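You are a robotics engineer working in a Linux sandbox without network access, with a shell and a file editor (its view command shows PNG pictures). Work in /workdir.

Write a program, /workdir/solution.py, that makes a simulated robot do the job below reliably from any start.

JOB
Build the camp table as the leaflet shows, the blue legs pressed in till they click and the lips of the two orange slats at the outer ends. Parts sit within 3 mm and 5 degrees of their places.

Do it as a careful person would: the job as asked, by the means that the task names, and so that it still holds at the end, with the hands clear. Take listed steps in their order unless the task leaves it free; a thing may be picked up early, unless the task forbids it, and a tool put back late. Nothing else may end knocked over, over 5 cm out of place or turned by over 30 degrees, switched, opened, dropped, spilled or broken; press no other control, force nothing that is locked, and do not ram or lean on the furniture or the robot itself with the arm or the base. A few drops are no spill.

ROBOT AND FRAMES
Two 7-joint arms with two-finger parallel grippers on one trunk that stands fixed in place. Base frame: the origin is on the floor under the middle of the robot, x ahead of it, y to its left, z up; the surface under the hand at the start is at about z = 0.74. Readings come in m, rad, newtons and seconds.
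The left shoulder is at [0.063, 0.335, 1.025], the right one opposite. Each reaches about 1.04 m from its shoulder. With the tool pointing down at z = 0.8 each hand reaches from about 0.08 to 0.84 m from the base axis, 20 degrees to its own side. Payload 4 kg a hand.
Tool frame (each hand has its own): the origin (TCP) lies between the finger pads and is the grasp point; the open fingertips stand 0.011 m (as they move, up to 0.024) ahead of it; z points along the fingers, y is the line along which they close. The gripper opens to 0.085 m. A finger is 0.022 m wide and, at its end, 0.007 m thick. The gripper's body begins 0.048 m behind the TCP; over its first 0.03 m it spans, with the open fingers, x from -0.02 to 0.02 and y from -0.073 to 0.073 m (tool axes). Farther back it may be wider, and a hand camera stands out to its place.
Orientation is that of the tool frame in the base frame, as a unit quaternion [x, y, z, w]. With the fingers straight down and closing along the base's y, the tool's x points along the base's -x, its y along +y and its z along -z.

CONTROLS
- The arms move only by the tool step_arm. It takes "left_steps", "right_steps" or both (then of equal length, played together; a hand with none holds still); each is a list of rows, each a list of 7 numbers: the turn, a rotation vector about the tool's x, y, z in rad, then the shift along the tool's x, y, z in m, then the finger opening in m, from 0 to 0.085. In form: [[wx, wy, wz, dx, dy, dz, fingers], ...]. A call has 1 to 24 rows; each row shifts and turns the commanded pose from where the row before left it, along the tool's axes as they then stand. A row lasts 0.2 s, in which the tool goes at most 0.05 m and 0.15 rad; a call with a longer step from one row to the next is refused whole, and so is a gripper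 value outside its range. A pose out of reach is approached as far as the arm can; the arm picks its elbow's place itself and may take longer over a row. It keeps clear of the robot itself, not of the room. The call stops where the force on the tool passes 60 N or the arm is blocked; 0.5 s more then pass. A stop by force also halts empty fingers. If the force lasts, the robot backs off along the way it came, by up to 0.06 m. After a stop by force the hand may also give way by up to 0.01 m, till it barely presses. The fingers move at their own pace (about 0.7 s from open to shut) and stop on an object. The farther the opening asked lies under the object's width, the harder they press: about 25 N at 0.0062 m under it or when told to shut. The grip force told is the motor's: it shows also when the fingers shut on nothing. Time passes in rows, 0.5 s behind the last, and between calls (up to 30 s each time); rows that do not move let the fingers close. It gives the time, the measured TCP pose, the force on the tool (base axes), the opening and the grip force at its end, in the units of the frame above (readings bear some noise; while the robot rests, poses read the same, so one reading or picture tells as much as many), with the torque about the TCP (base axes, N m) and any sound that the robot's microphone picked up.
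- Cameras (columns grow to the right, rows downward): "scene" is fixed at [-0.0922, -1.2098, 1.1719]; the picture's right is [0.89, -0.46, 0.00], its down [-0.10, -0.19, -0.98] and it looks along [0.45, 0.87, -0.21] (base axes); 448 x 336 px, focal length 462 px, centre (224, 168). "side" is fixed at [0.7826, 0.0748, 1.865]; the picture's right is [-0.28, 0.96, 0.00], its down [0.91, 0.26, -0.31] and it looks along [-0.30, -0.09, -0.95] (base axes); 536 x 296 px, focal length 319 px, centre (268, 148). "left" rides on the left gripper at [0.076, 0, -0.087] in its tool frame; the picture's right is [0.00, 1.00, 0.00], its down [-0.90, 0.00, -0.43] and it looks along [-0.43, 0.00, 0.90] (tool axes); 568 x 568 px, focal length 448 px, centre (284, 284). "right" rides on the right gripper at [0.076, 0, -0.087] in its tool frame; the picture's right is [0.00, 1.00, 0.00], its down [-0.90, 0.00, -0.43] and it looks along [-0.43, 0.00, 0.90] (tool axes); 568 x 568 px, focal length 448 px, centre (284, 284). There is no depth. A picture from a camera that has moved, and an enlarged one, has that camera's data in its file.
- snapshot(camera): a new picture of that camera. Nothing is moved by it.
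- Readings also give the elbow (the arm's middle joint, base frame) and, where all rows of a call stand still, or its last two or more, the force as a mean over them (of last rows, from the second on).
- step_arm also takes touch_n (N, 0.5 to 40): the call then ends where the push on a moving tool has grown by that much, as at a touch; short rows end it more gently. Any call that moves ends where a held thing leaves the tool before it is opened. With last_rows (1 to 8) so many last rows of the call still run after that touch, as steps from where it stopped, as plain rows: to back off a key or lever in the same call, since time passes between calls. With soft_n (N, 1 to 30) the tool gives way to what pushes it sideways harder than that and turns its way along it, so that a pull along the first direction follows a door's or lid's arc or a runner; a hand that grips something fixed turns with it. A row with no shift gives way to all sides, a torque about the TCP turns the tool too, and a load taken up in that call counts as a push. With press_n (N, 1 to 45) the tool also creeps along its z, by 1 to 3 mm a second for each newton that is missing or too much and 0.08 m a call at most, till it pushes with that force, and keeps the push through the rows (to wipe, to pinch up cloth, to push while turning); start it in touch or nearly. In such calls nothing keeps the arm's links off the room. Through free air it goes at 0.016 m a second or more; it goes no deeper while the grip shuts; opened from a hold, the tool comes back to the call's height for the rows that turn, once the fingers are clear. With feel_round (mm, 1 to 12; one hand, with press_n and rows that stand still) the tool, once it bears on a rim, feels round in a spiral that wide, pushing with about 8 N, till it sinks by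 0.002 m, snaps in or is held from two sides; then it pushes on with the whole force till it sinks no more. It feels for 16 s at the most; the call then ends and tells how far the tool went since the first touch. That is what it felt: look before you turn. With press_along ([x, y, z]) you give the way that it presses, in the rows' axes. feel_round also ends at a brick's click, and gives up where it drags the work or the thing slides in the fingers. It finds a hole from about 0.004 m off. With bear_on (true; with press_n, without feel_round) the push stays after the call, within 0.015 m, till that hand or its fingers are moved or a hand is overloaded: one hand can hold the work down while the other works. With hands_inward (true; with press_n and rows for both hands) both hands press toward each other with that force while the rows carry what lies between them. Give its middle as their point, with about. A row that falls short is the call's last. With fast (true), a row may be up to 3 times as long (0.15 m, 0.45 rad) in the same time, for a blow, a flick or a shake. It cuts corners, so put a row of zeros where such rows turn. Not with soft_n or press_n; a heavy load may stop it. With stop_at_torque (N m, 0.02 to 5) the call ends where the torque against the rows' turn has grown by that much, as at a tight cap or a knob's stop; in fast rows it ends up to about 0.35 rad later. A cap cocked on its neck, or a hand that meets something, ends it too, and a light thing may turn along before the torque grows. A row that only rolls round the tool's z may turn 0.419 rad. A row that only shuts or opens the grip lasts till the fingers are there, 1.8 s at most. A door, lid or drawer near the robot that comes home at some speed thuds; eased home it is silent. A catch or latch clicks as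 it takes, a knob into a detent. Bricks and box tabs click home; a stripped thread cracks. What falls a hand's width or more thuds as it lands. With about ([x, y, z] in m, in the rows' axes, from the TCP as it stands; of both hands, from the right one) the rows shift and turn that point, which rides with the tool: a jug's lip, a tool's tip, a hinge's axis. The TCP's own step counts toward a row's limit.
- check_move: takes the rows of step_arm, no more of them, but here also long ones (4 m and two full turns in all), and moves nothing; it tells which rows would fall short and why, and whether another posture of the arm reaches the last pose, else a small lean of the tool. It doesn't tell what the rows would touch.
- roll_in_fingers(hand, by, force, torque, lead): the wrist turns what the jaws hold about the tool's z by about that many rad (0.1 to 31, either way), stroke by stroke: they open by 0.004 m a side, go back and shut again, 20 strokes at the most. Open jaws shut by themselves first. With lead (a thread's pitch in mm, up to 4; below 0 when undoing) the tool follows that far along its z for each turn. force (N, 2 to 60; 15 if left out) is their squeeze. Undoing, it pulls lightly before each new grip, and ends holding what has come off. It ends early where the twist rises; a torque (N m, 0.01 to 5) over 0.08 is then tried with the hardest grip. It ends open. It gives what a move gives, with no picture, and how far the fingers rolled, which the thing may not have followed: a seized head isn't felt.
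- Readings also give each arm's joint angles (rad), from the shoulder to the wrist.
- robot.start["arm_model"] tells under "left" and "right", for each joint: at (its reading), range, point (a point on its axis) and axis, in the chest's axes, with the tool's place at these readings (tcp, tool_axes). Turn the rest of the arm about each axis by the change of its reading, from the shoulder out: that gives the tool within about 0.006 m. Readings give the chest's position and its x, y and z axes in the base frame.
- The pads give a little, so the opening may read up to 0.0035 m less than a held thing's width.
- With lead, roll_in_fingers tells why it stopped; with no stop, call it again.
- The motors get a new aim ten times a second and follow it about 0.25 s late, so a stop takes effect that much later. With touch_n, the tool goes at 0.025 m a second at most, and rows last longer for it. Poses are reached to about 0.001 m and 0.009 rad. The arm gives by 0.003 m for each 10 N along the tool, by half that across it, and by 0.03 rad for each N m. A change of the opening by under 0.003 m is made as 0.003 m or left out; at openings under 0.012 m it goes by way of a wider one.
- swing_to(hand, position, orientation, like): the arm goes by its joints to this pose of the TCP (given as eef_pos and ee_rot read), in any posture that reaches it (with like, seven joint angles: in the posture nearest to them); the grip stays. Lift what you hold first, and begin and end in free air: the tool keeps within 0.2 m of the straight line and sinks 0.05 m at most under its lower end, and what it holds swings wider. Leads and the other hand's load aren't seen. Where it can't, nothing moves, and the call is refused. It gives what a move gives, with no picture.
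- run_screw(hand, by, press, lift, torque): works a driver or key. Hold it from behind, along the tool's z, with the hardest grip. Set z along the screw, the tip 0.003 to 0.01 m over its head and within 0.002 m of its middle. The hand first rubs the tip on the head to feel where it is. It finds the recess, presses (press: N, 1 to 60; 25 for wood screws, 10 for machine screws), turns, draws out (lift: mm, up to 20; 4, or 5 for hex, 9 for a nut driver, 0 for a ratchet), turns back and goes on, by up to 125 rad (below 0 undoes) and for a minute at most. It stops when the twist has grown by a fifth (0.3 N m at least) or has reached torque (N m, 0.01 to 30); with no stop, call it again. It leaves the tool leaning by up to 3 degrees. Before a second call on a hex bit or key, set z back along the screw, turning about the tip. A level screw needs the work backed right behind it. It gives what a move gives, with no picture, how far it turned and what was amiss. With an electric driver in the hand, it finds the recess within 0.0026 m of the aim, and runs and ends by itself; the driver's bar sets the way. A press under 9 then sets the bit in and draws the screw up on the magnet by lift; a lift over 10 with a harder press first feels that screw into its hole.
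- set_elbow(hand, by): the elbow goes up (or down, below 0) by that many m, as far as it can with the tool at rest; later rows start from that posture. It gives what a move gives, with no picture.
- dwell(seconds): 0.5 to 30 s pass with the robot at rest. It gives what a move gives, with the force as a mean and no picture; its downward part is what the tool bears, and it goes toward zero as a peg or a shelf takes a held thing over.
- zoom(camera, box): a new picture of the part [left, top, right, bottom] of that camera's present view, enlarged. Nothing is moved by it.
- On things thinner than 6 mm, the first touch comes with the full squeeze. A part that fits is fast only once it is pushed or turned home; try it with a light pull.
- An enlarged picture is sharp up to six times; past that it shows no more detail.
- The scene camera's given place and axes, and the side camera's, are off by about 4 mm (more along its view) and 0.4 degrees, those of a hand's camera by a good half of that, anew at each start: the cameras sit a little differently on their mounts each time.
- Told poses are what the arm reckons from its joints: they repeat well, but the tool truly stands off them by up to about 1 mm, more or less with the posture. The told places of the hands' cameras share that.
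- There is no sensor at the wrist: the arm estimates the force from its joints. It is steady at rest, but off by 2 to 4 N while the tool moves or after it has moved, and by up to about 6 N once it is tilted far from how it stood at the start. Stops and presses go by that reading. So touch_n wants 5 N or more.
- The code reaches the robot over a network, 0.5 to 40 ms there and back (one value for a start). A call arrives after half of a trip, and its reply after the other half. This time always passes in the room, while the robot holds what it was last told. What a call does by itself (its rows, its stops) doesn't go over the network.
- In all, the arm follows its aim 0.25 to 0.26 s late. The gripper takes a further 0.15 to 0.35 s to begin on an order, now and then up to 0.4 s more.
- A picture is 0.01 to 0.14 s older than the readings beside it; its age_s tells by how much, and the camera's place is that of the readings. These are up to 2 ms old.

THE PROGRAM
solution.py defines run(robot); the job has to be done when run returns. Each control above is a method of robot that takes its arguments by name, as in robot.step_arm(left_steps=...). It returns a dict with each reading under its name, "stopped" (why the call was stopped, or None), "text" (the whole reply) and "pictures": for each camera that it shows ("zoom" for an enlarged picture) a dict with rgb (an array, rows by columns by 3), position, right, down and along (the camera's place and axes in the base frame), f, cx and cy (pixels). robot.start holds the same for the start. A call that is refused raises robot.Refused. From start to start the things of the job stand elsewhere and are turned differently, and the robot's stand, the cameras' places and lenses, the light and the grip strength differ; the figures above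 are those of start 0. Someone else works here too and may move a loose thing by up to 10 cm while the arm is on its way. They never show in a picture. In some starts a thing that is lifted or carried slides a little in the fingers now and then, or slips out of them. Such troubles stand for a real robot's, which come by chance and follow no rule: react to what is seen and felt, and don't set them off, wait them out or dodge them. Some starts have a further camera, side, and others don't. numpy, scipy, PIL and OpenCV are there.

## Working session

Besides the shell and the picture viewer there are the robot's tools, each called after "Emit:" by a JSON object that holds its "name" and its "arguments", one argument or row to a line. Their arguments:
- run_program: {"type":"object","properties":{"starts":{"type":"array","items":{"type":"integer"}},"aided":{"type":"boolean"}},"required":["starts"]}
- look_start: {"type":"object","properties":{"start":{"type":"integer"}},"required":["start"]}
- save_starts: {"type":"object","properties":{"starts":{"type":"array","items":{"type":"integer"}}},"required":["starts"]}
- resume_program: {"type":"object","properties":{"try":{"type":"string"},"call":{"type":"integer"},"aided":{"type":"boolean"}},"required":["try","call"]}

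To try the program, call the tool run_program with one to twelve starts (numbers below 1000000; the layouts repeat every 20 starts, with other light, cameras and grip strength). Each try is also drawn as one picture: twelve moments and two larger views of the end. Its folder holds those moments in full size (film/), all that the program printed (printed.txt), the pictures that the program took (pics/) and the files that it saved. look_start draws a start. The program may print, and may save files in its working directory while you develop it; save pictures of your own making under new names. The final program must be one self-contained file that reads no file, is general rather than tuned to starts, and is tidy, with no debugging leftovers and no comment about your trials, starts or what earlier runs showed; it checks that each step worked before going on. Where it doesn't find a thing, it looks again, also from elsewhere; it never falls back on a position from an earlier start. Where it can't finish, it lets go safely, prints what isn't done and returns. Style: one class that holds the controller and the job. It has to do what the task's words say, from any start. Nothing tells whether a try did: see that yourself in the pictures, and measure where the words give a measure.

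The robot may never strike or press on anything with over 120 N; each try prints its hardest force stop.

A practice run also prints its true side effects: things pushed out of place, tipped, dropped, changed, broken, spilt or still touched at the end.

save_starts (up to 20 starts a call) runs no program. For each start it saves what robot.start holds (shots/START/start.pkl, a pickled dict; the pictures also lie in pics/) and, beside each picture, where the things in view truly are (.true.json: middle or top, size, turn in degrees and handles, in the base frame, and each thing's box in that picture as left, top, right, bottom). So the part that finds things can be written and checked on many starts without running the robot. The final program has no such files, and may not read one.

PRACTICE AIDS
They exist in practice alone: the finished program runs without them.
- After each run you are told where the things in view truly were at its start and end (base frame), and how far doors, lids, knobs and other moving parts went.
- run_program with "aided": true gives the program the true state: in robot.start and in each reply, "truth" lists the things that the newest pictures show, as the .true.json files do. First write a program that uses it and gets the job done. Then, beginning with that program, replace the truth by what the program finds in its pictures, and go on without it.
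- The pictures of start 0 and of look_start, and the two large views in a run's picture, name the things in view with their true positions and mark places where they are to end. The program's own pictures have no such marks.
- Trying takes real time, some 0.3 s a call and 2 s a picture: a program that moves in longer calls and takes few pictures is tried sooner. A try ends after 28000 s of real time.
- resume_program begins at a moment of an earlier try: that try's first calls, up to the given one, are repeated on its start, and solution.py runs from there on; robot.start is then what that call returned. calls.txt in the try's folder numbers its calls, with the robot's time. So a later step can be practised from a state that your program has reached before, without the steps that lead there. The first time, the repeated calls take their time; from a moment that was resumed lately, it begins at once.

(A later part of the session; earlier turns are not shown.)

```bash
cd /workdir; cat src/d4_places.py src/d6_job.py
```

```text
    # ------------------------------------------------------------ places

    def open_slots(self):
        return [key for key, part in self.slots.items() if not part]

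    def ready_slots(self):
        return [key for key in self.open_slots() if all(self.slots[parent] for parent in parents(key))]

    def goal(self, key):
        """Where the part of that slot belongs, going by the parts that carry it."""
        kind, index = key
        carriers = [self.slots[parent].pose for parent in parents(key)]
        if kind == "spine":
            return self.site
        if kind == "skid":
            return carriers[0] @ shift(index * SKID_AT) @ turn("z", -np.pi / 2)
        if kind == "leg":
            return carriers[0] @ shift(index[1] * SOCKET_AT, 0, LEG_FOOT)
        if kind == "rail":
            return spanning(*(apply(leg, RAIL_OVER_FOOT * UP) for leg in carriers))
        pegs = [apply(rail, np.array([index * PEG_PITCH, 0, SLAT_OVER_RAIL])) for rail in carriers]
        return spanning(*pegs[::-1] if index < 0 else pegs)

    def sits(self, part, key, lenience=1.0, proud=0.0):
        """Tells if the part is in that slot, or stands no more than so much proud of it."""
        goal = self.goal(key)
        offset, angle = misfit(part.kind, part.pose, goal)
        offset[2] -= np.clip(offset[2], 0, proud)
        slack, most_askew = SLACK.get(part.kind, SLACK["slat"])
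        askew = np.arccos(min(1.0, abs(long_axis(part.kind, part.pose) @ long_axis(part.kind, goal))))
        return ((np.abs(offset) < np.multiply(slack, (1, 1, lenience)) * MM).all()
                and askew < most_askew * lenience * DEG and angle < 12 * DEG)

    def seat(self, part, key):
        """Enters a part as built, its pose named the same way round as its goal."""
        goal = self.goal(key)
        twist = wrap(heading(part.pose) - heading(goal), np.pi) * (part.kind != "leg")
        part.pose = shift(*part.pose[:2, 3], goal[2, 3]) @ turn("z", heading(goal) + twist)
        self.slots[key] = part

    def skid_with_legs(self, side):
        return [key for key in (("skid", side), ("leg", (side, 1)), ("leg", (side, -1))) if self.slots[key]]

    def track(self, views, keys):
        """Measures anew all that is built, and then the parts of those slots, which have some play."""
        built = self.built()
        if not built:
            return
        if not (self.locate(built, views, (3, 3, 0, 0, 0, 1.2), (12, 8, 0, 0, 0, 3))
                or self.locate(built, views, (30, 30, 0, 0, 0, 8))):
            raise Setback("the frame is no longer where it was")
        for key in (key for key in keys if self.slots[key] and key[0] != "leg"):
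            group, spreads = [key], [(0.6, 0.6, 0, 0, 0, 0.3)]
            if key[0] == "skid":
                group = self.skid_with_legs(key[1])
                spreads = [(0.5, 0.7, 0, 0, 0, 0.4), (1, 7, 0, 0, 0, 2)]
            elif key == SPINE:
                spreads = [(1.5, 0.6, 0, 0, 0, 0.3), (12, 1, 0, 0, 0, 1)]
            if key[0] == "rail" or not all(map(self.slots.get, RAILS)):
                self.locate([self.slots[k] for k in group], views, *spreads)

    def room(self, things):
        """A map of the distance to the things and to the mat's edge."""
        return distance_map(np.abs(self.relief(things) - self.mat.pose[2, 3]) < MM)

    def room_at(self, room, points, yaw):
        """Places all over the mat, and the room that the points would have at each."""
        rows, columns = np.nonzero(self.room([]) > 0.01)
        places = np.c_[columns, rows] * CELL + self.AREA[::2]
        plan = np.unique(np.round(points[:, :2] / 0.004), axis=0) * 0.004 @ turn("z", yaw)[:2, :2].T
        return places, np.min([self.read_map(room, places + point) for point in plan], axis=0)

    def choose_site(self):
        """The spine's place: clear of racks and mat edges, then of loose parts, then handy."""
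        yaw = heading(self.mat.pose) + np.pi / 2
        places, hard = self.room_at(self.room(self.fixtures + self.loose(*SLATS, "leg")), SITE.skin, yaw)
        bare = self.relief(self.loose("rail", "skid")) - self.relief([]) < MM
        _, soft = self.room_at(distance_map(bare), SITE.skin, yaw)
        score = 10 * np.minimum(hard, 0.016) + np.minimum(soft, 0.04) - 0.15 * np.abs(places[:, 0] - 0.45)
        best = places[score > score.max() - 1e-4].mean(axis=0)
        self.site = shift(*best, self.mat.pose[2, 3] + 0.012) @ turn("z", yaw)

    def site_body(self):
        return body(SITE, self.slots[SPINE].pose if self.slots[SPINE] else self.site)

    def in_the_way(self, part):
        return clearance(skin_of(part), [self.site_body()]) < 0.004

    def spare_places(self, part, way):
        """Roomy poses on the mat, off the site, for a part that lies that way."""
        room = self.room([p for p in self.parts if p is not part] + self.fixtures + [self.site_body()])
        points, options = apply(way, part.shape.skin), []
        for yaw in heading(self.mat.pose) + np.arange(0, 360, 30) * DEG:
            places, margin = self.room_at(room, points, yaw)
            score = np.minimum(margin, 0.035) - 0.02 * np.linalg.norm(places - self.site[:2, 3], axis=1)
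            for side in (-1, 1):
                best = np.argmax(score + 0.01 * side * np.sign(places[:, 1] - self.site[1, 3]))
                if margin[best] > 0.006:
                    place = shift(*places[best], self.mat.pose[2, 3] - points[:, 2].min())
                    options.append((-score[best], place @ turn("z", yaw) @ way))
        return [pose for _, pose in sorted(options, key=first)]

    # ------------------------------------------------------------ planning grasps

    def crowding(self, part, tool, opening):
        """A cost for the lack of room round the hand at a pose and just behind it."""
        points = hand_shape(round(opening / MM)).skin
        points = apply(tool, np.vstack([points, points - (0, 0, 0.02)]))
        floor = min(points[:, 2].min() - self.table, clearance(points, [self.mat]))
        room = clearance(points, [t for t in self.parts + self.fixtures if t is not part], 0.008)
        return np.inf if min(floor, room) < 0.0004 else 4 * float(ramp(room, 0.007, 0.0))

    def suits(self, part, way):
        """A cost for taking the part with that grasp, apart from the arm's strain."""
        itself = [body(part.shape, np.eye(4))]
        for tool, opening, need in ((way.tool, way.width + 0.003, 0.0003), (way.approach, way.opening, 0.0015)):
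            if clearance(apply(tool, hand_shape(round(opening / MM)).skin), itself) < need:
                return np.inf
        cost = self.crowding(part, part.pose @ way.approach, way.opening)
        return max(cost, self.crowding(part, part.pose @ way.approach, way.width) - 1) if cost < np.inf else cost

    def strain_at(self, hand, tool):
        """The strain at a pose from which the hand has to rise."""
        if tool[2, 2] > -0.5:
            return np.inf
        return max(strain(self.shoulder[hand], pose) for pose in (tool, moved(tool, 0.03 * UP)))

    def picks(self, part, cramped=False):
        """The hands and grasps that reach a loose part, the handiest first."""
        options = [(way.cost + self.strain_at(hand, part.pose @ way.approach), hand, way)
                   for hand in HANDS for way in grasps_of(part, cramped)]
        return sorted((option for option in options if option[0] < np.inf), key=first)

    def plan(self, part, goals, cramped=False):
        """The best hand and grasp to bring a loose part to one of the goals; None if there is none."""
        ends = [goal @ same for goal in goals for same in alike(part.kind)]
        best = SimpleNamespace(cost=np.inf)
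        for cost, hand, way in self.picks(part, cramped):
            if cost >= best.cost:
                break
            places = sorted(((self.strain_at(hand, end @ way.tool), end) for end in ends), key=first)
            if places and cost + places[0][0] < best.cost:
                cost += self.suits(part, way)
            for more, end in places:
                if cost + more < best.cost:
                    more += self.crowding(part, end @ way.tool, way.width + 0.006)
                if cost + more < best.cost:
                    best = SimpleNamespace(cost=cost + more, hand=hand, way=way, part=part)
        return best if best.cost < np.inf else None

    def plan_any(self, parts, goals):
        """The best plan for any of the parts, with a cramped grasp only where no other will do."""
        for cramped in (False, True):
            plans = list(filter(None, (self.plan(part, goals, cramped) for part in parts)))
            if plans:
                return min(plans, key=lambda plan: plan.cost)
        return None

    def frees(self, part, stroke):
        """Tells if the part can slide by that stroke, and can then be taken."""
        pose, skin, on_mat = part.pose, skin_of(part), self.room([]) > 0.01
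        things = [thing for thing in [self.mat, *self.parts, *self.fixtures] if thing is not part]
        swept = np.vstack([skin + share * stroke for share in (0.3, 0.65, 1)])
        stays = self.read_map(on_mat, skin.mean(axis=0) + stroke) or (
            not self.read_map(on_mat, skin.mean(axis=0)) and np.linalg.norm(stroke) < 0.03)
        if not stays or min(clearance(swept, [thing]) for thing in things) < -0.003:
            return False
        part.pose = moved(pose, stroke)
        free = any(self.suits(part, way) < 3 for _, _, way in self.picks(part))
        part.pose = pose
        return free

    def plan_shove(self, part):
        """The shortest push with shut fingers that frees a hemmed-in part; None if there is none."""
        skin, axis = skin_of(part), long_axis(part.kind, part.pose)
        middle = (skin.min(axis=0) + skin.max(axis=0)) / 2
        for length, quarters in itertools.product((0.02, 0.045, 0.075), range(4)):
            frame = spanning(middle - axis, middle + axis) @ turn("z", quarters * np.pi / 2)
            local, stroke = apply(inverse(frame), skin), length * frame[:3, 0]
            local = local[np.abs(local[:, 1]) < 0.011]
            rear = local[local[:, 0] < local[:, 0].min() + 0.007]
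            options = []
            for hand, depth, yaw, lean in itertools.product(HANDS, (0.009, 0.006), range(4), (0, -15, 15, 30)):
                tip = apply(frame, np.array([rear[:, 0].min() - 0.017, 0, rear[:, 2].max() - depth]))
                start = pointing_down(tip, heading(frame) + yaw * np.pi / 2, lean * DEG) @ shift(z=-fingertip(0))
                end = moved(start, stroke + 0.005 * frame[:3, 0])
                cost = abs(lean) / 15 - 300 * depth + max(self.strain_at(hand, tool) for tool in (start, end))
                options.append((cost, SimpleNamespace(hand=hand, start=start, end=end)))
            for cost, plan in sorted(options, key=first) if self.frees(part, stroke) else ():
                poses = [(None, plan.start), (part, moved(plan.start, stroke / 2)), (part, plan.end)]
                if cost < np.inf and all(self.crowding(pushed, tool, 0) < 3.5 for pushed, tool in poses):
                    return plan
        return None

    def best_turn(self, hand, goal):
        """Of the alike turns at the goal, the handiest for the held part; None if there is none."""
        part, options = self.held[hand], []
        for same in alike(part.kind):
            tool = goal @ same @ inverse(part.grip)
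            cost = self.strain_at(hand, tool)
            if cost < np.inf:
                cost += min(9, self.crowding(part, tool, part.width + 0.006))
            options.append((cost, same))
        cost, same = min(options, key=first)
        return same if cost < np.inf else None

    def plan_handover(self, part, giver, way):
        """A meeting pose and a grasp by which the other hand gets the part a quarter turn further."""
        def strain_there(hand, tool):
            from_own_side = tool[1, 2] * self.shoulder[hand][1] < 0
            return self.strain_at(hand, tool) if from_own_side else np.inf

        taker, options = HANDS[giver == "left"], []
        for flip, quarters in itertools.product((np.eye(4), HALF_TURN), range(4)):
            meeting = shift(0.46, 0, self.table + 0.23) @ flip @ turn("x", (45 + 90 * quarters) * DEG)
            cost = strain_there(giver, meeting @ way.tool)
            for other in grasps_from(part.kind, 1 - side_toward(-way.tool[:3, 2]) % 2) if cost < np.inf else ():
                if other.opening > other.width + 0.015:
                    options.append((cost + other.cost + strain_there(taker, meeting @ other.tool), other, meeting))
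        giving = body(hand_shape(round(way.opening / MM)), way.tool)
        for cost, other, meeting in sorted(options, key=first):
            points = apply(other.tool, hand_shape(round(other.opening / MM)).skin)
            if (cost < np.inf and clearance(points, [giving]) > 0.018
                    and clearance(points, [body(part.shape, np.eye(4))]) > 0.004):
                return SimpleNamespace(cost=cost, giver=giver, taker=taker, way=other, meeting=meeting)
        return None

    def plan_turning(self, part):
        """The best pick-up of a part that lies wrong side up, such that it can be handed over."""
        for cramped in (False, True):
            best = SimpleNamespace(cost=np.inf)
            for cost, hand, way in self.picks(part, cramped):
                if cost >= best.cost:
                    break
                cost += self.suits(part, way)
                handover = self.plan_handover(part, hand, way) if cost < best.cost else None
                if handover and cost + handover.cost < best.cost:
                    best = SimpleNamespace(cost=cost + handover.cost, hand=hand, way=way, part=part)
            if best.cost < np.inf:
                return best
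        return None

    # ------------------------------------------------------------ the job

    def stand_on_mat(self, hand, tool):
        """Lowers the held part onto the mat and lets it settle flat between the fingers."""
        part = self.held[hand]
        self.move(hand, moved(tool, -0.5 * MM * UP), 0.005, touch_n=8)
        self.set_fingers(hand, part.width + 0.004)
        self.set_fingers(hand, 0)
        self.move(hand, moved(self.aim[hand], -0.7 * MM * UP))
        part.grip = inverse(self.tool(hand)) @ level(part.pose)

    def line_up(self, hand, key, same, offset):
        """Brings the held part to its goal plus the offset, measuring both as it goes."""
        part, sliding = self.held[hand], key[0] == "skid"

        def wanted(lift=0.0):
            return moved(self.goal(key), offset + lift * UP) @ same

        self.travel(hand, within_reach(self.shoulder[hand], wanted(0.025) @ inverse(part.grip)))
        views = [self.look(hand)]
        self.track(views, parents(key))
        self.travel(hand, wanted(0.006) @ inverse(part.grip))
        (self.stand_on_mat if sliding else self.glide)(hand, wanted() @ inverse(part.grip))
        slack = np.array([0.4, 0.4, 1.0] if part.kind == "leg" else [0.8, 0.8, 0.8]) * MM
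        for _ in range(4):
            view = self.look(hand, resting=sliding)
            self.track(views + [view], parents(key))
            pose, goal = part.pose, wanted()
            if sliding:
                pose, goal[2, 3] = level(pose), pose[2, 3]
            error = (goal - pose)[:3, 3]
            if misfit(part.kind, pose, goal)[1] > 0.8 * DEG:
                self.move(hand, goal @ inverse(pose) @ (self.aim[hand] if sliding else view.tool), 0.005)
            elif (np.abs(error) > slack).any():
                lead = (self.aim[hand] - view.tool)[:3, 3] * (1, 1, not sliding)
                self.move(hand, moved(self.aim[hand], error + np.clip(lead, -MM, MM) - lead), 0.005)
            else:
                break

    def feed(self, hand, direction, entry, rest):
        """Slides the lined-up part in; if it catches early on, it is wiggled."""
        def lag():
            return (self.aim[hand] - self.tool(hand))[:3, 3] @ direction

        self.move(hand, moved(self.aim[hand], entry * direction), 0.003)
        side = unit(np.cross(direction, (1, 0, 0.01)))
        for radius in (0.0012, 0.0024):
            if lag() > 0.0025:
                circle = [radius * (np.cos(a) * side + np.sin(a) * np.cross(direction, side))
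                          for a in np.arange(9) * np.pi / 4]
                self.play({hand: [moved(self.aim[hand], offset) for offset in circle + [np.zeros(3)]]})
        if lag() > 0.0025:
            return False
        self.move(hand, moved(self.aim[hand], rest * direction), 0.004)
        return lag() < 0.005

    def insert(self, hand, key, same):
        """Lines the held part up and slides it in, trying anew where it catches."""
        kind, part = key[0], self.held[hand]
        way_off, entry, rest = STROKES.get(kind, STROKES["slat"])
        for _ in range(3):
            direction = -key[1] * self.slots[SPINE].pose[:3, 0] if kind == "skid" else -UP
            self.line_up(hand, key, same, -way_off * direction)
            start, end = self.aim[hand], moved(part.pose, (entry + rest) * direction)
            if self.feed(hand, direction, entry, rest):
                if kind in ("skid", "leg"):
                    return
                self.look(hand)
                offset, angle = misfit(kind, part.pose, end)
                if angle < 1.6 * DEG and offset[2] < 0.0025 + 0.25 * rest:
                    return
            self.move(hand, start, 0.006)
        raise Setback(f"the {kind} does not go in")

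    def bring(self, key):
        """Fetches a part and fits it; tells the hand and the part."""
        kind = key[0]
        hand, same = self.fetch(kind, moved(self.goal(key), 0.008 * (kind in SLATS) * UP))
        part = self.held[hand]
        if kind == "spine":
            self.set_down(hand, self.site @ same)
            return hand, part
        self.insert(hand, key, same)
        clicked = kind == "leg" and self.bear_down(hand, 30, until_click=True)
        if kind == "rail":
            self.bear_down(hand, 10)
        if kind not in SLATS:
            self.relax(hand, self.goal(key)[:3, 1 if kind == "skid" else 2])
        if kind != "skid":
            part.pose = self.goal(key) @ same
        if clicked:
            self.seat(part, key)
        self.let_go(hand)
        return hand, part

    def upright_at(self, hand, place):
        """The handiest tool pose at a place, as upright and as little turned as can be, and its cost."""
        return min(((strain(self.shoulder[hand], tool) + abs(more) / 90 + abs(lean) / 10, tool)
                    for more in range(-180, 180, 30) for lean in (0, -12, 12, 24)
                    for tool in [pointing_down(place, heading(self.aim[hand]) + more * DEG, lean * DEG)]),
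                   key=first)

    def press_home(self, hand, part, key):
        """Presses on the part's middle with the shut fingertips; a leg till it clicks."""
        top = 0.006 if part.kind in SLATS else part.shape.corners[:, 2].max()
        tool = self.upright_at(hand, part.pose[:3, 3] + (top + fingertip(0)) * UP)[1]
        self.poke(hand, tool, 0.015)
        if part.kind != "leg":
            self.bear_down(hand, 10)
        elif self.bear_down(hand, 38, until_click=True):
            self.seat(part, key)
        self.relax(hand, UP)
        self.glide(hand, moved(self.aim[hand], 0.03 * UP))

    def confirm(self, hand, part, key):
        """Looks whether the part that was just let go sits in its place."""
        self.opening[hand] = 0.06
        views = []
        for back in (0.03, 0.08):
            pose = within_reach(self.shoulder[hand], self.aim[hand] @ shift(z=-back))
            if strain(self.shoulder[hand], pose) == np.inf:
                pose = self.upright_at(hand, part.pose[:3, 3] + (0.06 + back) * UP)[1]
            self.travel(hand, pose)
            views.append(self.look(hand))
        self.track(views, [SPINE, *SKIDS] if key[0] == "skid" else parents(key))
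        seen = self.locate([part], views, (1.5, 1.5, 1.5, 1, 1, 1), (4, 4, 6, 3, 3, 2))
        if part.kind == "skid":
            self.turn_right_side_up(part, views)
        if not (seen and self.sits(part, key)):
            raise Setback(f"the {part.kind} does not sit in its place")
        self.seat(part, key)

    def inspect(self):
        """Measures the frame from four sides with an empty hand."""
        views = self.look_round(self.slots[SPINE].pose)
        self.track(views, [SPINE, *SKIDS])
        return views

    def skids_out(self):
        """How far the worst socket stands off its place on the spine."""
        sockets = np.outer((-1, 1), (SOCKET_AT, 0, 0))
        return max((np.abs((apply(inverse(self.goal(key)) @ self.slots[key].pose, sockets))[:, 1]).max()
                    for key in filter(self.slots.get, SKIDS)), default=0)

    def square_up(self):
        """Pushes the skids against the spine's shoulders, with a shut hand at each end."""
        spine = self.slots[SPINE].pose
        centred = spine @ shift((inverse(spine) @ self.site)[0, 3])
        starts = {}
        for hand, side in zip(HANDS, (1, -1)):
            skid = self.slots["skid", side]
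            end = (inverse(centred) @ (skid.pose if skid else spine @ shift(side * SKID_AT)))[0, 3]
            starts[hand] = end + side * 0.032

        def behind_hub(along, lift=0.0):
            place = apply(centred, np.array([along, 0, fingertip(0) - 0.007 + lift]))
            return pointing_down(place, heading(centred) - np.pi / 2)

        for hand in sorted(HANDS, key=lambda h: h != self.busy):
            if not self.poke(hand, behind_hub(starts[hand]), 0.03):
                raise Setback("there is no room behind a skid")
        ends = {hand: np.sign(start) * 0.1255 for hand, start in starts.items()}
        self.play({hand: [behind_hub(x) for x in np.linspace(starts[hand], ends[hand], 12)] for hand in HANDS})
        self.play({hand: [behind_hub(ends[hand] * more) for more in (1.03, 1.06, 1.09)] for hand in HANDS})
        self.slots[SPINE].pose = centred
        for key in self.skid_with_legs(1) + self.skid_with_legs(-1):
            self.slots[key].pose = self.goal(key)
        for hand in HANDS:
            self.glide(hand, behind_hub(ends[hand] * 1.09, 0.13))
        self.inspect()

    def prepare(self, kind):
        """Clears the site, and squares the frame up as far as the next part needs it."""
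        if kind == "spine":
            self.choose_site()
        for _ in range(8):
            for part in [p for p in self.loose(*self.KIT) if p.kind != kind and self.in_the_way(p)][:1]:
                self.shift_aside(part)
        if kind == "rail":
            self.inspect()
        play = {"skid": 0.010, "leg": 0.003, "rail": 0.0015}.get(kind, np.inf)
        if not any(map(self.slots.get, RAILS)) and self.skids_out() > play:
            self.square_up()

    def fill(self, key):
        """One step of the leaflet: fetches a part, fits it, and checks it unless it has clicked."""
        if not self.loaded_hand():
            self.prepare(key[0])
        hand, part = self.bring(key)
        if part.kind in (*SLATS, "leg") and not self.slots[key]:
            self.press_home(hand, part, key)
        if not self.slots[key]:
            self.confirm(hand, part, key)

    def finish_started(self):
        """Presses home and checks any loose part that is already in its place."""
        for key in self.ready_slots():
            for part in self.loose(key[0]):
                if self.slots[key] or not self.sits(part, key, 2, 0.018):
                    continue
                if not part.pressed:
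                    hand = min(HANDS, key=lambda h: self.upright_at(h, part.pose[:3, 3] + 0.05 * UP)[0])
                    part.pressed = True
                    self.make_way_for(hand)
                    self.press_home(hand, part, key)
                    if not self.slots[key]:
                        self.confirm(hand, part, key)
                elif self.sits(part, key, 1.2):
                    self.seat(part, key)

    def work(self, setbacks):
        """Builds on from whatever state the scene is in, and checks the result."""
        if setbacks:
            self.withdraw()
        if self.site is None:
            self.explore()
        elif setbacks > 1 or not self.loaded_hand():
            self.empty_hands()
            self.review(thorough=setbacks > 2)
            self.finish_started()
        while self.open_slots():
            self.fill(self.open_slots()[0])
        self.check_built(self.inspect())
        if self.open_slots():
            raise Setback("the finished table is not as it should be")

    def empty_hands(self):
        while hand := self.loaded_hand():
            self.lay_aside(hand)

    def give_up(self):
        """Leaves nothing in the hands: what has no better place is lowered till it rests."""
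        self.succeeds(self.withdraw)
        self.succeeds(self.empty_hands)
        while hand := self.loaded_hand():
            below = moved(self.aim[hand], (self.table - self.aim[hand][2, 3]) * UP)
            self.succeeds(lambda: self.move(hand, below, 0.02, touch_n=8))
            if self.held[hand]:
                self.succeeds(lambda: self.let_go(hand))

    def succeeds(self, action):
        try:
            action()
            return True
        except (Setback, self.robot.Refused) as trouble:
            print("setback:", trouble)
            return False

    def build(self):
        setbacks, fewest_open = 0, len(self.slots)
        while not (done := self.succeeds(lambda: self.work(setbacks))) and setbacks < self.PATIENCE:
            setbacks = 1 if len(self.open_slots()) < fewest_open else setbacks + 1
            fewest_open = min(fewest_open, len(self.open_slots()))
        if not done:
            self.give_up()
        for hand in HANDS:
            self.succeeds(lambda: self.park(hand))
        left = ", ".join(dict.fromkeys(kind for kind, _ in self.open_slots()))
        print("the table is built" if done else f"not done: {left or 'the last check'}")


def run(robot):
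    TableBuilder(robot).build()
```

```bash
cd /workdir; cat src/d1_moving.py src/d2_looking.py src/d3_finding.py
```

```text
class Setback(Exception):
    """Something is not as expected, so the scene has to be looked over again."""


class TableBuilder:
    """The controller of both arms, and the job."""

    KIT = {"orange": 2, "bamboo": 5, "leg": 4, "rail": 2, "spine": 1, "skid": 2}
    AREA = (0.15, 1.05, -0.72, 0.72)
    LOOKOUTS = [(0.38, -0.24), (0.64, -0.24), (0.64, -0.48), (0.50, -0.40), (0.38, -0.48),
                (0.38, 0.24), (0.38, 0.0), (0.64, 0.0), (0.64, 0.24), (0.51, 0.46)]
    FURTHER_LOOKOUTS = [(0.50, -0.12), (0.74, -0.36), (0.44, -0.32), (0.50, -0.60),
                        (0.50, 0.12), (0.74, 0.12), (0.72, 0.40), (0.36, 0.48)]
    PATIENCE = 7     # setbacks in a row before it gives up

    def __init__(self, robot):
        self.robot = robot
        self.reading = robot.start
        chest = np.array(robot.start["chest position"])
        self.shoulder = {"left": chest + (0.063, 0.335, 0), "right": chest + (0.063, -0.335, 0)}
        self.aim = {hand: self.tool(hand) for hand in HANDS}
        self.opening = dict.fromkeys(HANDS, 0.085)
        self.held = dict.fromkeys(HANDS)
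        self.busy = "left"
        self.told_mount, self.mount, self.cast = {}, {}, {}
        self.table, self.mat, self.site = 0.74, None, None
        self.parts, self.fixtures, self.decoys = [], [], []
        self.slots = dict.fromkeys(
            [SPINE, *SKIDS] + [("leg", (side, end)) for side in (1, -1) for end in (1, -1)] + RAILS
            + [("bamboo", peg) for peg in (0, 1, 2, -1, -2)] + [("orange", 3), ("orange", -3)])

    # ------------------------------------------------------------ moving

    def tool(self, hand):
        pose = shift(*self.reading[hand + "_eef_pos"])
        pose[:3, :3] = Rotation.from_quat(self.reading[hand + "_ee_rot"]).as_matrix()
        return pose

    def force(self, hand):
        return np.array(self.reading[hand + "_contact_force"])

    def is_at(self, hand, goal):
        return distance(self.tool(hand), goal) < 0.003 and angle_between(self.tool(hand), goal) < 0.025

    def play(self, paths, **guard):
        """Leads the hands along equally long lists of poses; tells if nothing stopped them."""
        self.busy = next(iter(paths))
        for start in range(0, len(paths[self.busy]), 24):
            rows, aims = {hand + "_steps": [] for hand in paths}, dict(self.aim)
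            for hand, path in paths.items():
                for pose in path[start:start + 24]:
                    step, aims[hand] = inverse(aims[hand]) @ pose, pose
                    row = np.r_[Rotation.from_matrix(step[:3, :3]).as_rotvec(), step[:3, 3], self.opening[hand]]
                    rows[hand + "_steps"].append(row.tolist())
            self.reading = self.robot.step_arm(**rows, **guard)
            stopped = self.reading["stopped"]
            cut_short = stopped or "out of reach" in self.reading["text"]
            self.aim = {h: self.tool(h) if cut_short and h in paths else aims[h] for h in HANDS}
            if "left the tool" in str(stopped):
                self.settle(1.0)
            self.check_holds()
            if cut_short:
                return not stopped
        return True

    def settle(self, seconds=0.5):
        self.reading = self.robot.dwell(seconds=seconds)
        self.check_holds()

    def check_holds(self):
        """Keeps the held parts' poses up to date, and notices when one has slipped."""
        for hand, part in self.held.items():
            if not part:
                continue
            part.pose, opening = self.tool(hand) @ part.grip, self.reading[hand + "_opening"]
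            if part.kind == "leg" and PIN_WIDTH - 0.002 < opening < part.width - 0.0025:
                pinched = apply(inverse(part.grip), 0.018 * UP)[2]
                part.width, part.grip = PIN_WIDTH, part.grip @ shift(z=pinched - PIN_AT)
                raise Setback("the leg has slid down to its pin")
            if opening < part.width - 0.005:
                self.held = {h: None if p is part else p for h, p in self.held.items()}
                self.opening[hand] = part.width + 0.01
                self.forget(part)
                raise Setback(f"the {part.kind} left the {hand} hand")

    def move(self, hand, goal, step=0.045, **guard):
        return self.play({hand: between(self.shoulder[hand], self.aim[hand], goal, step)}, **guard)

    def follow(self, hand, path):
        """A move through free air, which has to arrive."""
        goal = path[-1]
        for _ in range(3):
            if not self.play({hand: path}):
                break
            if not self.is_at(hand, goal):
                self.settle()
            if self.is_at(hand, goal):
                return
            if np.linalg.norm(self.force(hand)) > 12:
                break
            self.aim[hand] = self.tool(hand)
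            path = between(self.shoulder[hand], self.aim[hand], goal, 0.02)
        raise Setback(f"the {hand} hand did not get through")

    def glide(self, hand, goal, step=0.045):
        self.follow(hand, between(self.shoulder[hand], self.aim[hand], goal, step))

    def back_off(self, hand, length, step=0.045):
        """Draws the hand back along its fingers."""
        self.glide(hand, within_reach(self.shoulder[hand], self.aim[hand] @ shift(z=-length)), step)

    def set_fingers(self, hand, opening):
        self.opening[hand] = float(np.clip(opening, 0, 0.085))
        self.play({hand: [self.aim[hand]]})

    def poke(self, hand, tool, drop):
        """Shuts the fingers that far over a pose and feels down to it; tells if they got there."""
        self.opening[hand] = 0.0
        self.travel(hand, moved(tool, drop * UP))
        self.set_fingers(hand, 0.0)
        self.move(hand, tool, drop / 3, touch_n=8)
        return distance(self.tool(hand), tool) < 0.004

    def relax(self, hand, direction):
        """Takes back the part of the command that only presses along the direction."""
        lag = (self.tool(hand) - self.aim[hand])[:3, 3] @ direction
        self.move(hand, moved(self.aim[hand], lag * direction), 0.01)

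    def bear_down(self, hand, newtons, until_click=False):
        """Presses straight down in small steps; tells if a click was heard."""
        clicked = self.heard_click()
        for _ in range(16):
            missing = newtons - self.force(hand)[2]
            if missing < 1.5 or (clicked and until_click):
                break
            moving = self.move(hand, moved(self.aim[hand], -np.clip(missing / 2, 2, 4) * MM * UP))
            clicked |= self.heard_click()
            if not moving:
                break
        return clicked

    def heard_click(self):
        return any(word in str(self.reading.get("heard")) for word in ("snap", "click"))

    def swing(self, hand, goal):
        """Goes by the joints to a pose in free air, ending elbow up; tells if that could be done."""
        side = np.sign(self.shoulder[hand][1])
        bearing = np.arctan2(*(wrist(goal) - self.shoulder[hand])[1::-1])
        like = [-side * bearing, 0.3, 0, 1.5, 0, 1.3, -side * wrap(heading(goal) - bearing)]
        try:
            self.reading = self.robot.swing_to(
                hand=hand, position=goal[:3, 3].tolist(), like=np.array(like).tolist(),
                orientation=Rotation.from_matrix(goal[:3, :3]).as_quat().tolist())
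        except self.robot.Refused:
            return False
        self.aim[hand] = goal if self.is_at(hand, goal) else self.tool(hand)
        self.check_holds()
        return True

    def mend_posture(self, hand):
        """Undoes the shoulder's drift toward its stop, and the elbow's drift to the side."""
        shoulder, joints = self.shoulder[hand], self.reading[hand + "_joint angles"]
        if abs(joints[0]) > 2.4 or abs(joints[2]) > (2.2 if self.held[hand] else 1.4):
            rise = max(0.0, self.table + 0.33 - self.aim[hand][2, 3])
            self.move(hand, within_reach(shoulder, moved(self.aim[hand], rise * UP)))
            if self.aim[hand][2, 3] > self.table + 0.28:
                self.swing(hand, self.aim[hand])
        out = unit(wrist(self.tool(hand)) - shoulder)
        elbow = self.reading[hand + "_elbow"] - shoulder
        if unit(elbow - (elbow @ out) * out) @ unit(UP - out[2] * out) < np.cos(35 * DEG):
            with suppress(self.robot.Refused):
                self.reading = self.robot.set_elbow(hand=hand, by=0.3)
            if not self.is_at(hand, self.aim[hand]):
                self.aim[hand] = self.tool(hand)
            self.check_holds()

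    def unwind(self, hand):
        """Swings the arm into the posture that all other moves start from."""
        for x, z in ((0.42, 1.10), (0.48, 1.05), (0.38, 1.15)):
            if self.swing(hand, pointing_down((x, self.shoulder[hand][1], z), 0)):
                return

    # ------------------------------------------------------------ room to move

    def width_mm(self, hand):
        return int(round(self.reading[hand + "_opening"] / MM))

    def obstacles(self, hand):
        """Everything the hand has to keep clear of."""
        other = HANDS[hand == "left"]
        things = [part for part in self.parts if part is not self.held[hand]]
        return things + self.fixtures + [body(hand_shape(self.width_mm(other)), self.aim[other])]

    def hand_points(self, hand):
        """The hand and its load, in the tool's frame."""
        part = self.held[hand]
        if part:
            return np.vstack([hand_shape(self.width_mm(hand)).skin, apply(part.grip, part.shape.skin)])
        return hand_shape(max(self.width_mm(hand), round(self.opening[hand] / MM))).skin

    def route(self, hand, goal):
        """Poses over the hand and over the goal, as low as leaves a clear way between them."""
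        shoulder, start = self.shoulder[hand], self.aim[hand]
        points, things = self.hand_points(hand), self.obstacles(hand)
        near = min(clearance(apply(pose, points), things, 0.008) for pose in (start, goal)) - 0.001
        wide = min(0.018, near + 0.2 * np.hypot(*(goal - start)[:2, 3]) + 0.03 * angle_between(start, goal))
        routes = []
        heights = np.arange(min(start[2, 3], goal[2, 3], 1.12), 1.13, 0.02)
        for height, back in itertools.product(heights, (0, 0.08)):
            vias = [within_reach(shoulder, moved(pose, (-np.clip(x - 0.6, 0, back), 0, max(0, height - z))))
                    for pose in (start, goal) for x, _, z in [pose[:3, 3]]]
            across = between(shoulder, *vias, 0.02, 0.1)
            upright = between(shoulder, start, vias[0], 0.02) + between(shoulder, vias[1], goal, 0.02)
            margin = min(clearance(apply(pose, points), things) - need
                         for poses, need in ((across, wide), (upright, near)) for pose in poses)
            if margin >= 0:
                return vias
            routes.append((margin, vias))
        return max(routes, key=first)[1]

    def travel(self, hand, goal):
        """Takes the hand to a pose in free air, over whatever stands in between."""
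        self.mend_posture(hand)
        shoulder, (raised, above) = self.shoulder[hand], self.route(hand, goal)
        path = between(shoulder, raised, above, 0.04)
        if distance(self.aim[hand], raised) > MM:
            path = between(shoulder, self.aim[hand], raised, 0.04) + [raised] + path
        self.follow(hand, path)
        if distance(above, goal) > 0:
            self.glide(hand, goal, 0.03)

    def park(self, hand):
        side = np.sign(self.shoulder[hand][1])
        rest = pointing_down((0.36, side * 0.52, 1.02), side * 0.3)
        if distance(self.aim[hand], rest) > 0.02:
            self.travel(hand, rest)
            self.mend_posture(hand)

    def make_way_for(self, hand):
        self.park(HANDS[hand == "left"])

    def withdraw(self):
        """Raises both hands off whatever they touch."""
        for hand in sorted(HANDS, key=lambda h: h == self.busy):
            self.aim[hand] = self.tool(hand)
            if self.aim[hand][2, 3] < self.table + 0.26:
                self.set_fingers(hand, self.opening[hand])
                self.move(hand, within_reach(self.shoulder[hand], moved(self.aim[hand], 0.04 * UP)), 0.015)

    # ------------------------------------------------------------ looking

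    def snapshot(self, hand):
        self.settle()
        return self.robot.snapshot(camera=hand)["pictures"][hand]

    def view_from(self, hand, picture):
        tool = camera_pose(picture) @ inverse(self.told_mount[hand])
        cover = [body(fingers_shape(self.width_mm(hand)), tool)]
        view = make_view(picture, tool @ self.mount[hand], cover, self.cast[hand])
        view.tool = tool
        return view

    def look(self, hand, resting=False):
        """A view from the hand; it also tells anew how the hand holds its part, which may rest on the mat."""
        view = self.view_from(hand, self.snapshot(hand))
        part = self.held[hand]
        if not part:
            self.aim[hand] = moved(self.aim[hand], (self.tool(hand) - self.aim[hand])[:3, 3])
            return view
        part.pose = view.tool @ part.grip
        frame = view.tool @ shift(z=0 if part.kind == "leg" else 0.016)
        spreads = [(2, 0.4, 1.5, 0.5, 2, 0.5), (8, 0.6, 5, 1, 10, 1)]
        if part.kind == "leg":
            spreads.append((4, 0.4, 18, 0.5, 3, 0.5))
        elif resting:
            frame, spreads = level(part.pose), [(2, 0.4, 0.6, 0.5, 0.4, 0.5), (6, 0.6, 1, 1, 0.6, 1)]
        if not self.locate([part], [view], *spreads, frame=frame):
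            raise Setback(f"the {part.kind} is not seen in the {hand} hand")
        part.grip = inverse(view.tool) @ part.pose
        view.cover.append(body(part.shape, part.pose))
        return view

    def calibrate(self, hand, pictures, tools):
        """Finds the camera's colour cast and, from the finger pads, how it truly sits on the hand."""
        mounts = [inverse(tool) @ camera_pose(picture) for tool, picture in zip(tools, pictures)]
        told = shift(*np.mean([m[:3, 3] for m in mounts], axis=0))
        told[:3, :3] = Rotation.from_matrix([m[:3, :3] for m in mounts]).mean().as_matrix()
        result = fit([body(pads_shape(self.reading[hand + "_opening"] / MM), np.eye(4))],
                     [make_view(picture, told) for picture in pictures],
                     (1.6, 1.6, 2.6, 0.25, 0.25, 0.25), told)
        self.told_mount[hand], self.cast[hand] = told, colour_cast(pictures)
        self.mount[hand] = inverse(result.motion) @ told if result.share > 0.35 else told

    def look_down(self, hand, spots, height):
        """Views straight down from over the spots, with the hand empty."""
        self.make_way_for(hand)
        self.opening[hand] = 0.085
        pictures, tools = [], []
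        for x, y in spots:
            for lift in (0, 0.05, 0.1):
                pose = within_reach(self.shoulder[hand], pointing_down((max(x, 0.36), y, height + lift), 0, 25 * DEG))
                if clearance(apply(pose, self.hand_points(hand)), self.obstacles(hand)) > 0.03:
< truncated lines 305-330 >
... best = None
        for spread in spreads:
            result = fit(things, views, spread, frame, others, bare_leg)
            result.poses = [result.motion @ thing.pose for thing in things]
            result.good = result.count >= 25 and result.share > 0.3
            result.evidence = result.count * (result.share - 0.25)
            if not best or result.evidence > 1.05 * max(best.evidence, 0) + 6:
                best = result
        return best

    def locate(self, things, views, *spreads, frame=None):
        """Corrects the things' poses from the views; tells if they were seen."""
        result = self.measure(things, views, *spreads, frame=frame)
        if result.good:
            for thing, pose in zip(things, result.poses):
                thing.pose = pose
        return result.good

    def measure_loose(self, part, views, *doubts):
        """Fits a part that stands or lies by itself, and may be off by so many mm."""
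        if stands(part):
            return self.measure([part], views, *[(mm, mm, 1.5, 0.8, 0.8, 0) for mm in doubts], frame=part.pose)
        axis = long_axis(part.kind, part.pose)
        middle = apply(part.pose, np.array([0, 0, 0.04 * (part.kind == "leg")]))
        flat = np.abs(part.pose[2, :3]).max() > np.cos(2 * DEG) and middle[2] < self.mat.pose[2, 3] + 0.022
        spreads = []
        for mm in doubts:
            yaw = mm * (1.0 if part.kind == "leg" else 0.5)
            rise, roll, pitch = (0.4 * mm, 0.5, 0.5) if flat else (mm, 3 + mm, 1 + yaw)
            spreads.append((mm, mm, rise, roll * (part.kind != "leg"), pitch, yaw))
        return self.measure([part], views, *spreads, frame=spanning(middle - axis, middle + axis))

    def turn_right_side_up(self, skid, views):
        """Tells a flat skid's top from its bottom by the mouths of its sockets."""
        over = turn("x", np.pi)
        upright = skid.pose if skid.pose[2, 2] > 0 else skid.pose @ over
        if upright[2, 2] > 0.7:
            others = [part for part in self.parts if part is not skid]
            result = fit([body(MOUTHS, upright)], views, (0.7, 0.7, 0.7, 0, 0, 0.2), upright, others)
            if result.count >= 20:
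                skid.pose = upright if result.share > 0.22 else upright @ over

    # ------------------------------------------------------------ finding things

    def forget(self, part):
        self.parts = [p for p in self.parts if p is not part]

    def built(self):
        return [part for part in self.slots.values() if part]

    def loose(self, *kinds):
        taken = self.built() + list(self.held.values())
        return [part for part in self.parts if part.kind in kinds and not among(part, taken)]

    def missing(self, *kinds):
        return sum(self.KIT[kind] for kind in kinds) - sum(part.kind in kinds for part in self.parts)

    def find_mat(self, views):
        top = self.table + MAT_THICKNESS
        found = match(make_chart(views, self.AREA, top), "mat", 1, np.arange(-15, 16) * DEG)
        if not found:
            raise Setback("the mat is not seen")
        pose = shift(*found[0][:2], top) @ turn("z", found[0][2])
        self.mat = body(MAT, fit([body(MAT, pose)], views, (3, 3, 0, 0, 0, 0.5), pose).motion @ pose)

    def find_leaflet(self, views):
        chart = make_chart(views, self.AREA, self.table + 0.01)
        options = []
        for x, y, yaw in match(chart, "leaflet", 5, np.arange(-60, 61, 3) * DEG):
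            pose = shift(x, y, self.table) @ turn("z", yaw)
            result = fit([body(LEAFLET, pose)], views, (12, 15, 0, 0, 0, 2), pose)
            if result.share > 0.35 and result.count > 50:
                options.append((result.count * (result.share - 0.25), result.motion @ pose))
        return body(LEAFLET, max(options, key=first)[1]) if options else None

    def relief(self, things):
        """A height map of the table, the mat and the things."""
        size = [int((high - low) / CELL) for low, high in (self.AREA[2:], self.AREA[:2])]
        heights = np.full(size, self.table, np.float32)
        solids = [apply(thing.pose, corners) for thing in [self.mat, *things] for corners in thing.shape.solids]
        for corners in sorted(solids, key=lambda c: c[:, 2].max()):
            cells = np.round((corners[:, :2] - self.AREA[::2]) / CELL).astype(np.int32)
            cv2.fillConvexPoly(heights, cv2.convexHull(cells), float(corners[:, 2].max()))
        return heights

    def read_map(self, chart, points):
        cells = np.round((points[..., :2] - self.AREA[::2]) / CELL).astype(int)
        return chart[np.clip(cells[..., 1], 0, len(chart) - 1), np.clip(cells[..., 0], 0, chart.shape[1] - 1)]

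    def resting(self, kind, frame, way, relief):
        """The pose in which a part, lying that way in the level frame, comes to rest."""
        rolls = [0, -8, 8, -14, 14, -22, 22, -32, 32] if kind in SLATS and self.site is not None else [0]
        pitches = np.r_[-15:16] if self.site is None else np.r_[-40:-15:3, -15:16, 16:41:3]
        tilts = np.array(list(itertools.product(pitches, rolls)))
        poses = np.tile(np.eye(4), (len(tilts), 1, 1))
        poses[:, :3, :3] = Rotation.from_euler("YX", tilts * DEG).as_matrix()
        poses = frame @ poses @ way
        points = SHAPES[kind].skin @ poses[:, :3, :3].transpose(0, 2, 1) + poses[:, None, :3, 3]
        rises = (self.read_map(relief, points) - points[..., 2]).max(axis=1)
        best = np.argmin(rises + 1e-5 * np.abs(tilts).sum(axis=1))
        return moved(poses[best], rises[best] * UP)

    def candidates(self, kind, views, raised):
        """For each place where a part of that kind may be: the poses it may have there."""
        top, count = self.mat.pose[2, 3], 3 * self.missing(*SLATS if kind in SLATS else [kind]) // 2 + 3
        corners = apply(self.mat.pose, self.mat.shape.corners)
        low, high = corners.min(axis=0), corners.max(axis=0)
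        area = (low[0] - 0.03, high[0] + 0.22, low[1] - 0.12, high[1] + 0.12)
        blockers = self.parts + [f for f in self.fixtures if f.shape is LEAFLET]
        below = [part for part in self.parts if skin_of(part)[:, 2].max() < top + 2 * raised + 0.005]
        relief = self.relief(below + [f for f in self.fixtures if f.shape is not LEAFLET])
        ways = ways_to_lie(kind)
        if kind in SLATS and self.site is None:
            relief, ways = relief + RACK_HEIGHT, [way for way in ways if way[2, 2] > 0.7]
        places = [[moved(self.goal(key), lift * UP) for lift in (0, 0.008)]
                  for key in self.ready_slots() if key[0] == kind != "spine" and not raised]
        outlines = [(kind, 0.019 + raised, ways)] * (kind != "leg")
        if kind in SLATS and self.site is not None and not raised:
            outlines.append(("slat on edge", 0.042, [way for way in ways if abs(way[2, 2]) < 0.7]))
            places += [[level(slat.pose) @ shift(0, side, 0.014) @ way for way in ways if way[2, 2] > 0.7
                        for side in (-0.009, 0.009)] for slat in self.parts if slat.kind in SLATS]
        for name, height, turns in outlines:
            for x, y, yaw in match(make_chart(views, area, top + height, blockers), name, count):
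                places.append([self.resting(kind, shift(x, y, top) @ turn("z", yaw), way, relief) for way in turns])
        if kind == "leg" and not raised:
            for x, y in match_standing(views, area, top + CUP_HEIGHT, blockers, count + 4):
                places.append([shift(x, y, top + foot) for foot in (CUP_HEIGHT, 0)])
            known = [thing for thing in blockers if among(thing.shape, (LEAFLET, SHAPES["leg"]))]
            for middle, axis in match_fallen(views, area, top, known, count) if self.site is not None else ():
                frame = spanning(middle - axis, middle + axis)
                places.append([frame @ turn("y", -np.arcsin(axis[2])) @ way for way in ways]
                              + [self.resting(kind, frame, way, relief) for way in ways])
        return places

    def weigh(self, part, views):
        """Fits a supposed part and tells how much speaks for it; nothing where it is not there."""
        if paint_share(part, views, self.parts) < 0.25:
            return 0.0
        result = self.measure_loose(part, views, 5)
        part.pose = result.poses[0]
        paint = paint_share(part, views, self.parts)
        if result.count < 200 or result.share < 0.36 or result.cross_share < 0.2 or paint < 0.45:
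            return 0.0
        if any(overlap(part, decoy) > 0.7 for decoy in self.decoys if decoy.kind == part.kind):
            return 0.0
        if part.kind in SLATS:
            paint = 0.2 + paint_share(part, views, self.parts, part.kind)
        return result.evidence * paint * (1 if part.pose[2, 2] > 0.7 else 0.8)

    def search(self, kind, views, raised):
        """The likeliest part of that kind at each place where one may be, with its weight."""
        found = []
        for poses in self.candidates(kind, views, raised):
            parts = [new_part(kind, pose) for pose in poses]
            found.append(max(((self.weigh(part, views), part) for part in parts), key=first))
        return found

    def find_parts(self, views, least=CLEARLY_SEEN):
        """Adds the parts that the views show with at least that weight and the model lacks."""
        heights = (0.0,) if self.site is None else (0.0, 0.016, 0.06, 0.10)
        slats_missing = self.missing(*SLATS)
        for kind in filter(self.missing, self.KIT):
            found = [option for raised in heights for option in self.search(kind, views, raised)]
            for weight, part in sorted(found, key=first, reverse=True):
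                apart = all(overlap(part, other) < 0.3 for other in self.parts)
                if weight > least and apart and self.missing(kind):
                    if kind == "skid":
                        self.turn_right_side_up(part, views)
                    self.parts.append(part)
        if slats_missing and not self.missing(*SLATS):
            self.sort_slats(views)

    def sort_slats(self, views):
        """Tells the orange slats from the others by comparing their colours."""
        def orangeness(slat):
            others = [part for part in self.parts if part is not slat]
            return (paint_share(slat, views, others, "orange") - paint_share(slat, views, others, "bamboo")
                    + 0.02 * (slat.kind == "orange"))

        slats = sorted(self.loose(*SLATS), key=orangeness, reverse=True)
        for slat, kind in zip(slats, sorted((slat.kind for slat in slats), reverse=True)):
            slat.kind, slat.shape = kind, SHAPES[kind]

    def explore(self):
        """The first look round: the mat, the leaflet, the parts and what they are stored in."""
        self.parts, self.fixtures = [], []
        for hand in HANDS[::-1]:
            self.unwind(hand)
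        views, leaflet = [], None
        for lookouts, least in ((self.LOOKOUTS, CLEARLY_SEEN), (self.FURTHER_LOOKOUTS, FAINTLY_SEEN)):
            views += self.survey(lookouts)
            self.find_mat(views)
            leaflet = leaflet or self.find_leaflet(views)
            self.fixtures = [leaflet] * bool(leaflet)
            self.find_parts(views, least)
            if leaflet and not self.missing(*self.KIT):
                break
        slats = self.loose(*SLATS)
        if not slats:
            raise Setback("no slat is seen")
        top = np.median([slat.pose[2, 3] for slat in slats]) - 0.006 - RACK_HEIGHT
        self.table, self.mat.pose[2, 3] = top - MAT_THICKNESS, top
        for part in slats + list(filter(stands, self.parts)):
            stored = shift(*part.pose[:2, 3], top) @ turn("z", heading(self.mat.pose))
            self.fixtures.append(body(CUP if part.kind == "leg" else RACK, stored))
        self.choose_site()

    def has_left(self, key, views):
        """Tells if a built part has clearly left its place."""
        part = self.slots[key]
        result = self.measure([part], views, (2, 2, 1.5, 0.5, 0.5, 1), (3, 3, 6, 2, 3, 2))
        elsewhere = result.good and not self.sits(new_part(part.kind, result.poses[0]), key, 1.3)
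        return result.count > 300 and (elsewhere or result.share < 0.2)

    def check_built(self, views):
        """Counts parts that have left their places as loose again; all slats, if several have."""
        slats = [key for key in self.slots if key[0] in SLATS and self.slots[key]]
        left = [key for key in slats if self.has_left(key, views)]
        self.slots.update(dict.fromkeys(slats if len(left) > 1 else left))
        for key, part in reversed(self.slots.items()):
            carries = any(key in parents(other) for other in self.slots if self.slots[other])
            if part and key[0] in ("spine", "skid", "rail") and not carries and self.has_left(key, views):
                self.slots[key] = None

    def check_loose(self, views):
        """Measures the loose parts anew and forgets those that are clearly gone; tells if much has changed."""
        changed = False
        for part in self.loose(*self.KIT):
            result = self.measure_loose(part, views, 2.5, 10)
            if result.count > 300:
                changed |= distance(part.pose, result.poses[0]) > 0.005
                part.pose = result.poses[0]
                if not result.good or paint_share(part, views, [p for p in self.parts if p is not part]) < 0.3:
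                    self.forget(part)
                    changed = True
        return changed

    def take_stock(self, views):
        """Brings the whole model in line with the views."""
        with suppress(Setback):
            self.track(views, [SPINE, *SKIDS])
        self.find_parts(views)
        self.check_built(views)
        if self.check_loose(views):
            self.find_parts(views)

    def follow_up(self, views):
        """Closer views of the places where the views hint at a missing part."""
        known = list(self.parts)
        self.find_parts(views, FAINTLY_SEEN)
        hints = self.parts[len(known):]
        closer = [view for hint in hints[:2] for view in self.look_round(hint.pose)]
        self.parts = known
        return closer

    def review(self, thorough):
        """Looks round the place of the trouble, and farther afield while a part is missing."""
        spot = self.aim[self.busy]
        views = self.look_round(spot)
        if self.built() and np.hypot(*(self.slots[SPINE].pose - spot)[:2, 3]) > 0.12:
            views += self.look_round(self.slots[SPINE].pose)
        if not thorough:
            self.take_stock(views)
        for lookouts in (self.LOOKOUTS, self.FURTHER_LOOKOUTS):
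            if thorough or self.missing(*self.KIT):
                views += self.survey(lookouts)
                views += self.follow_up(views)
                self.take_stock(views)
                thorough = False
        if self.missing(*self.KIT):
            self.decoys = []
            self.find_parts(views, FAINTLY_SEEN)
```

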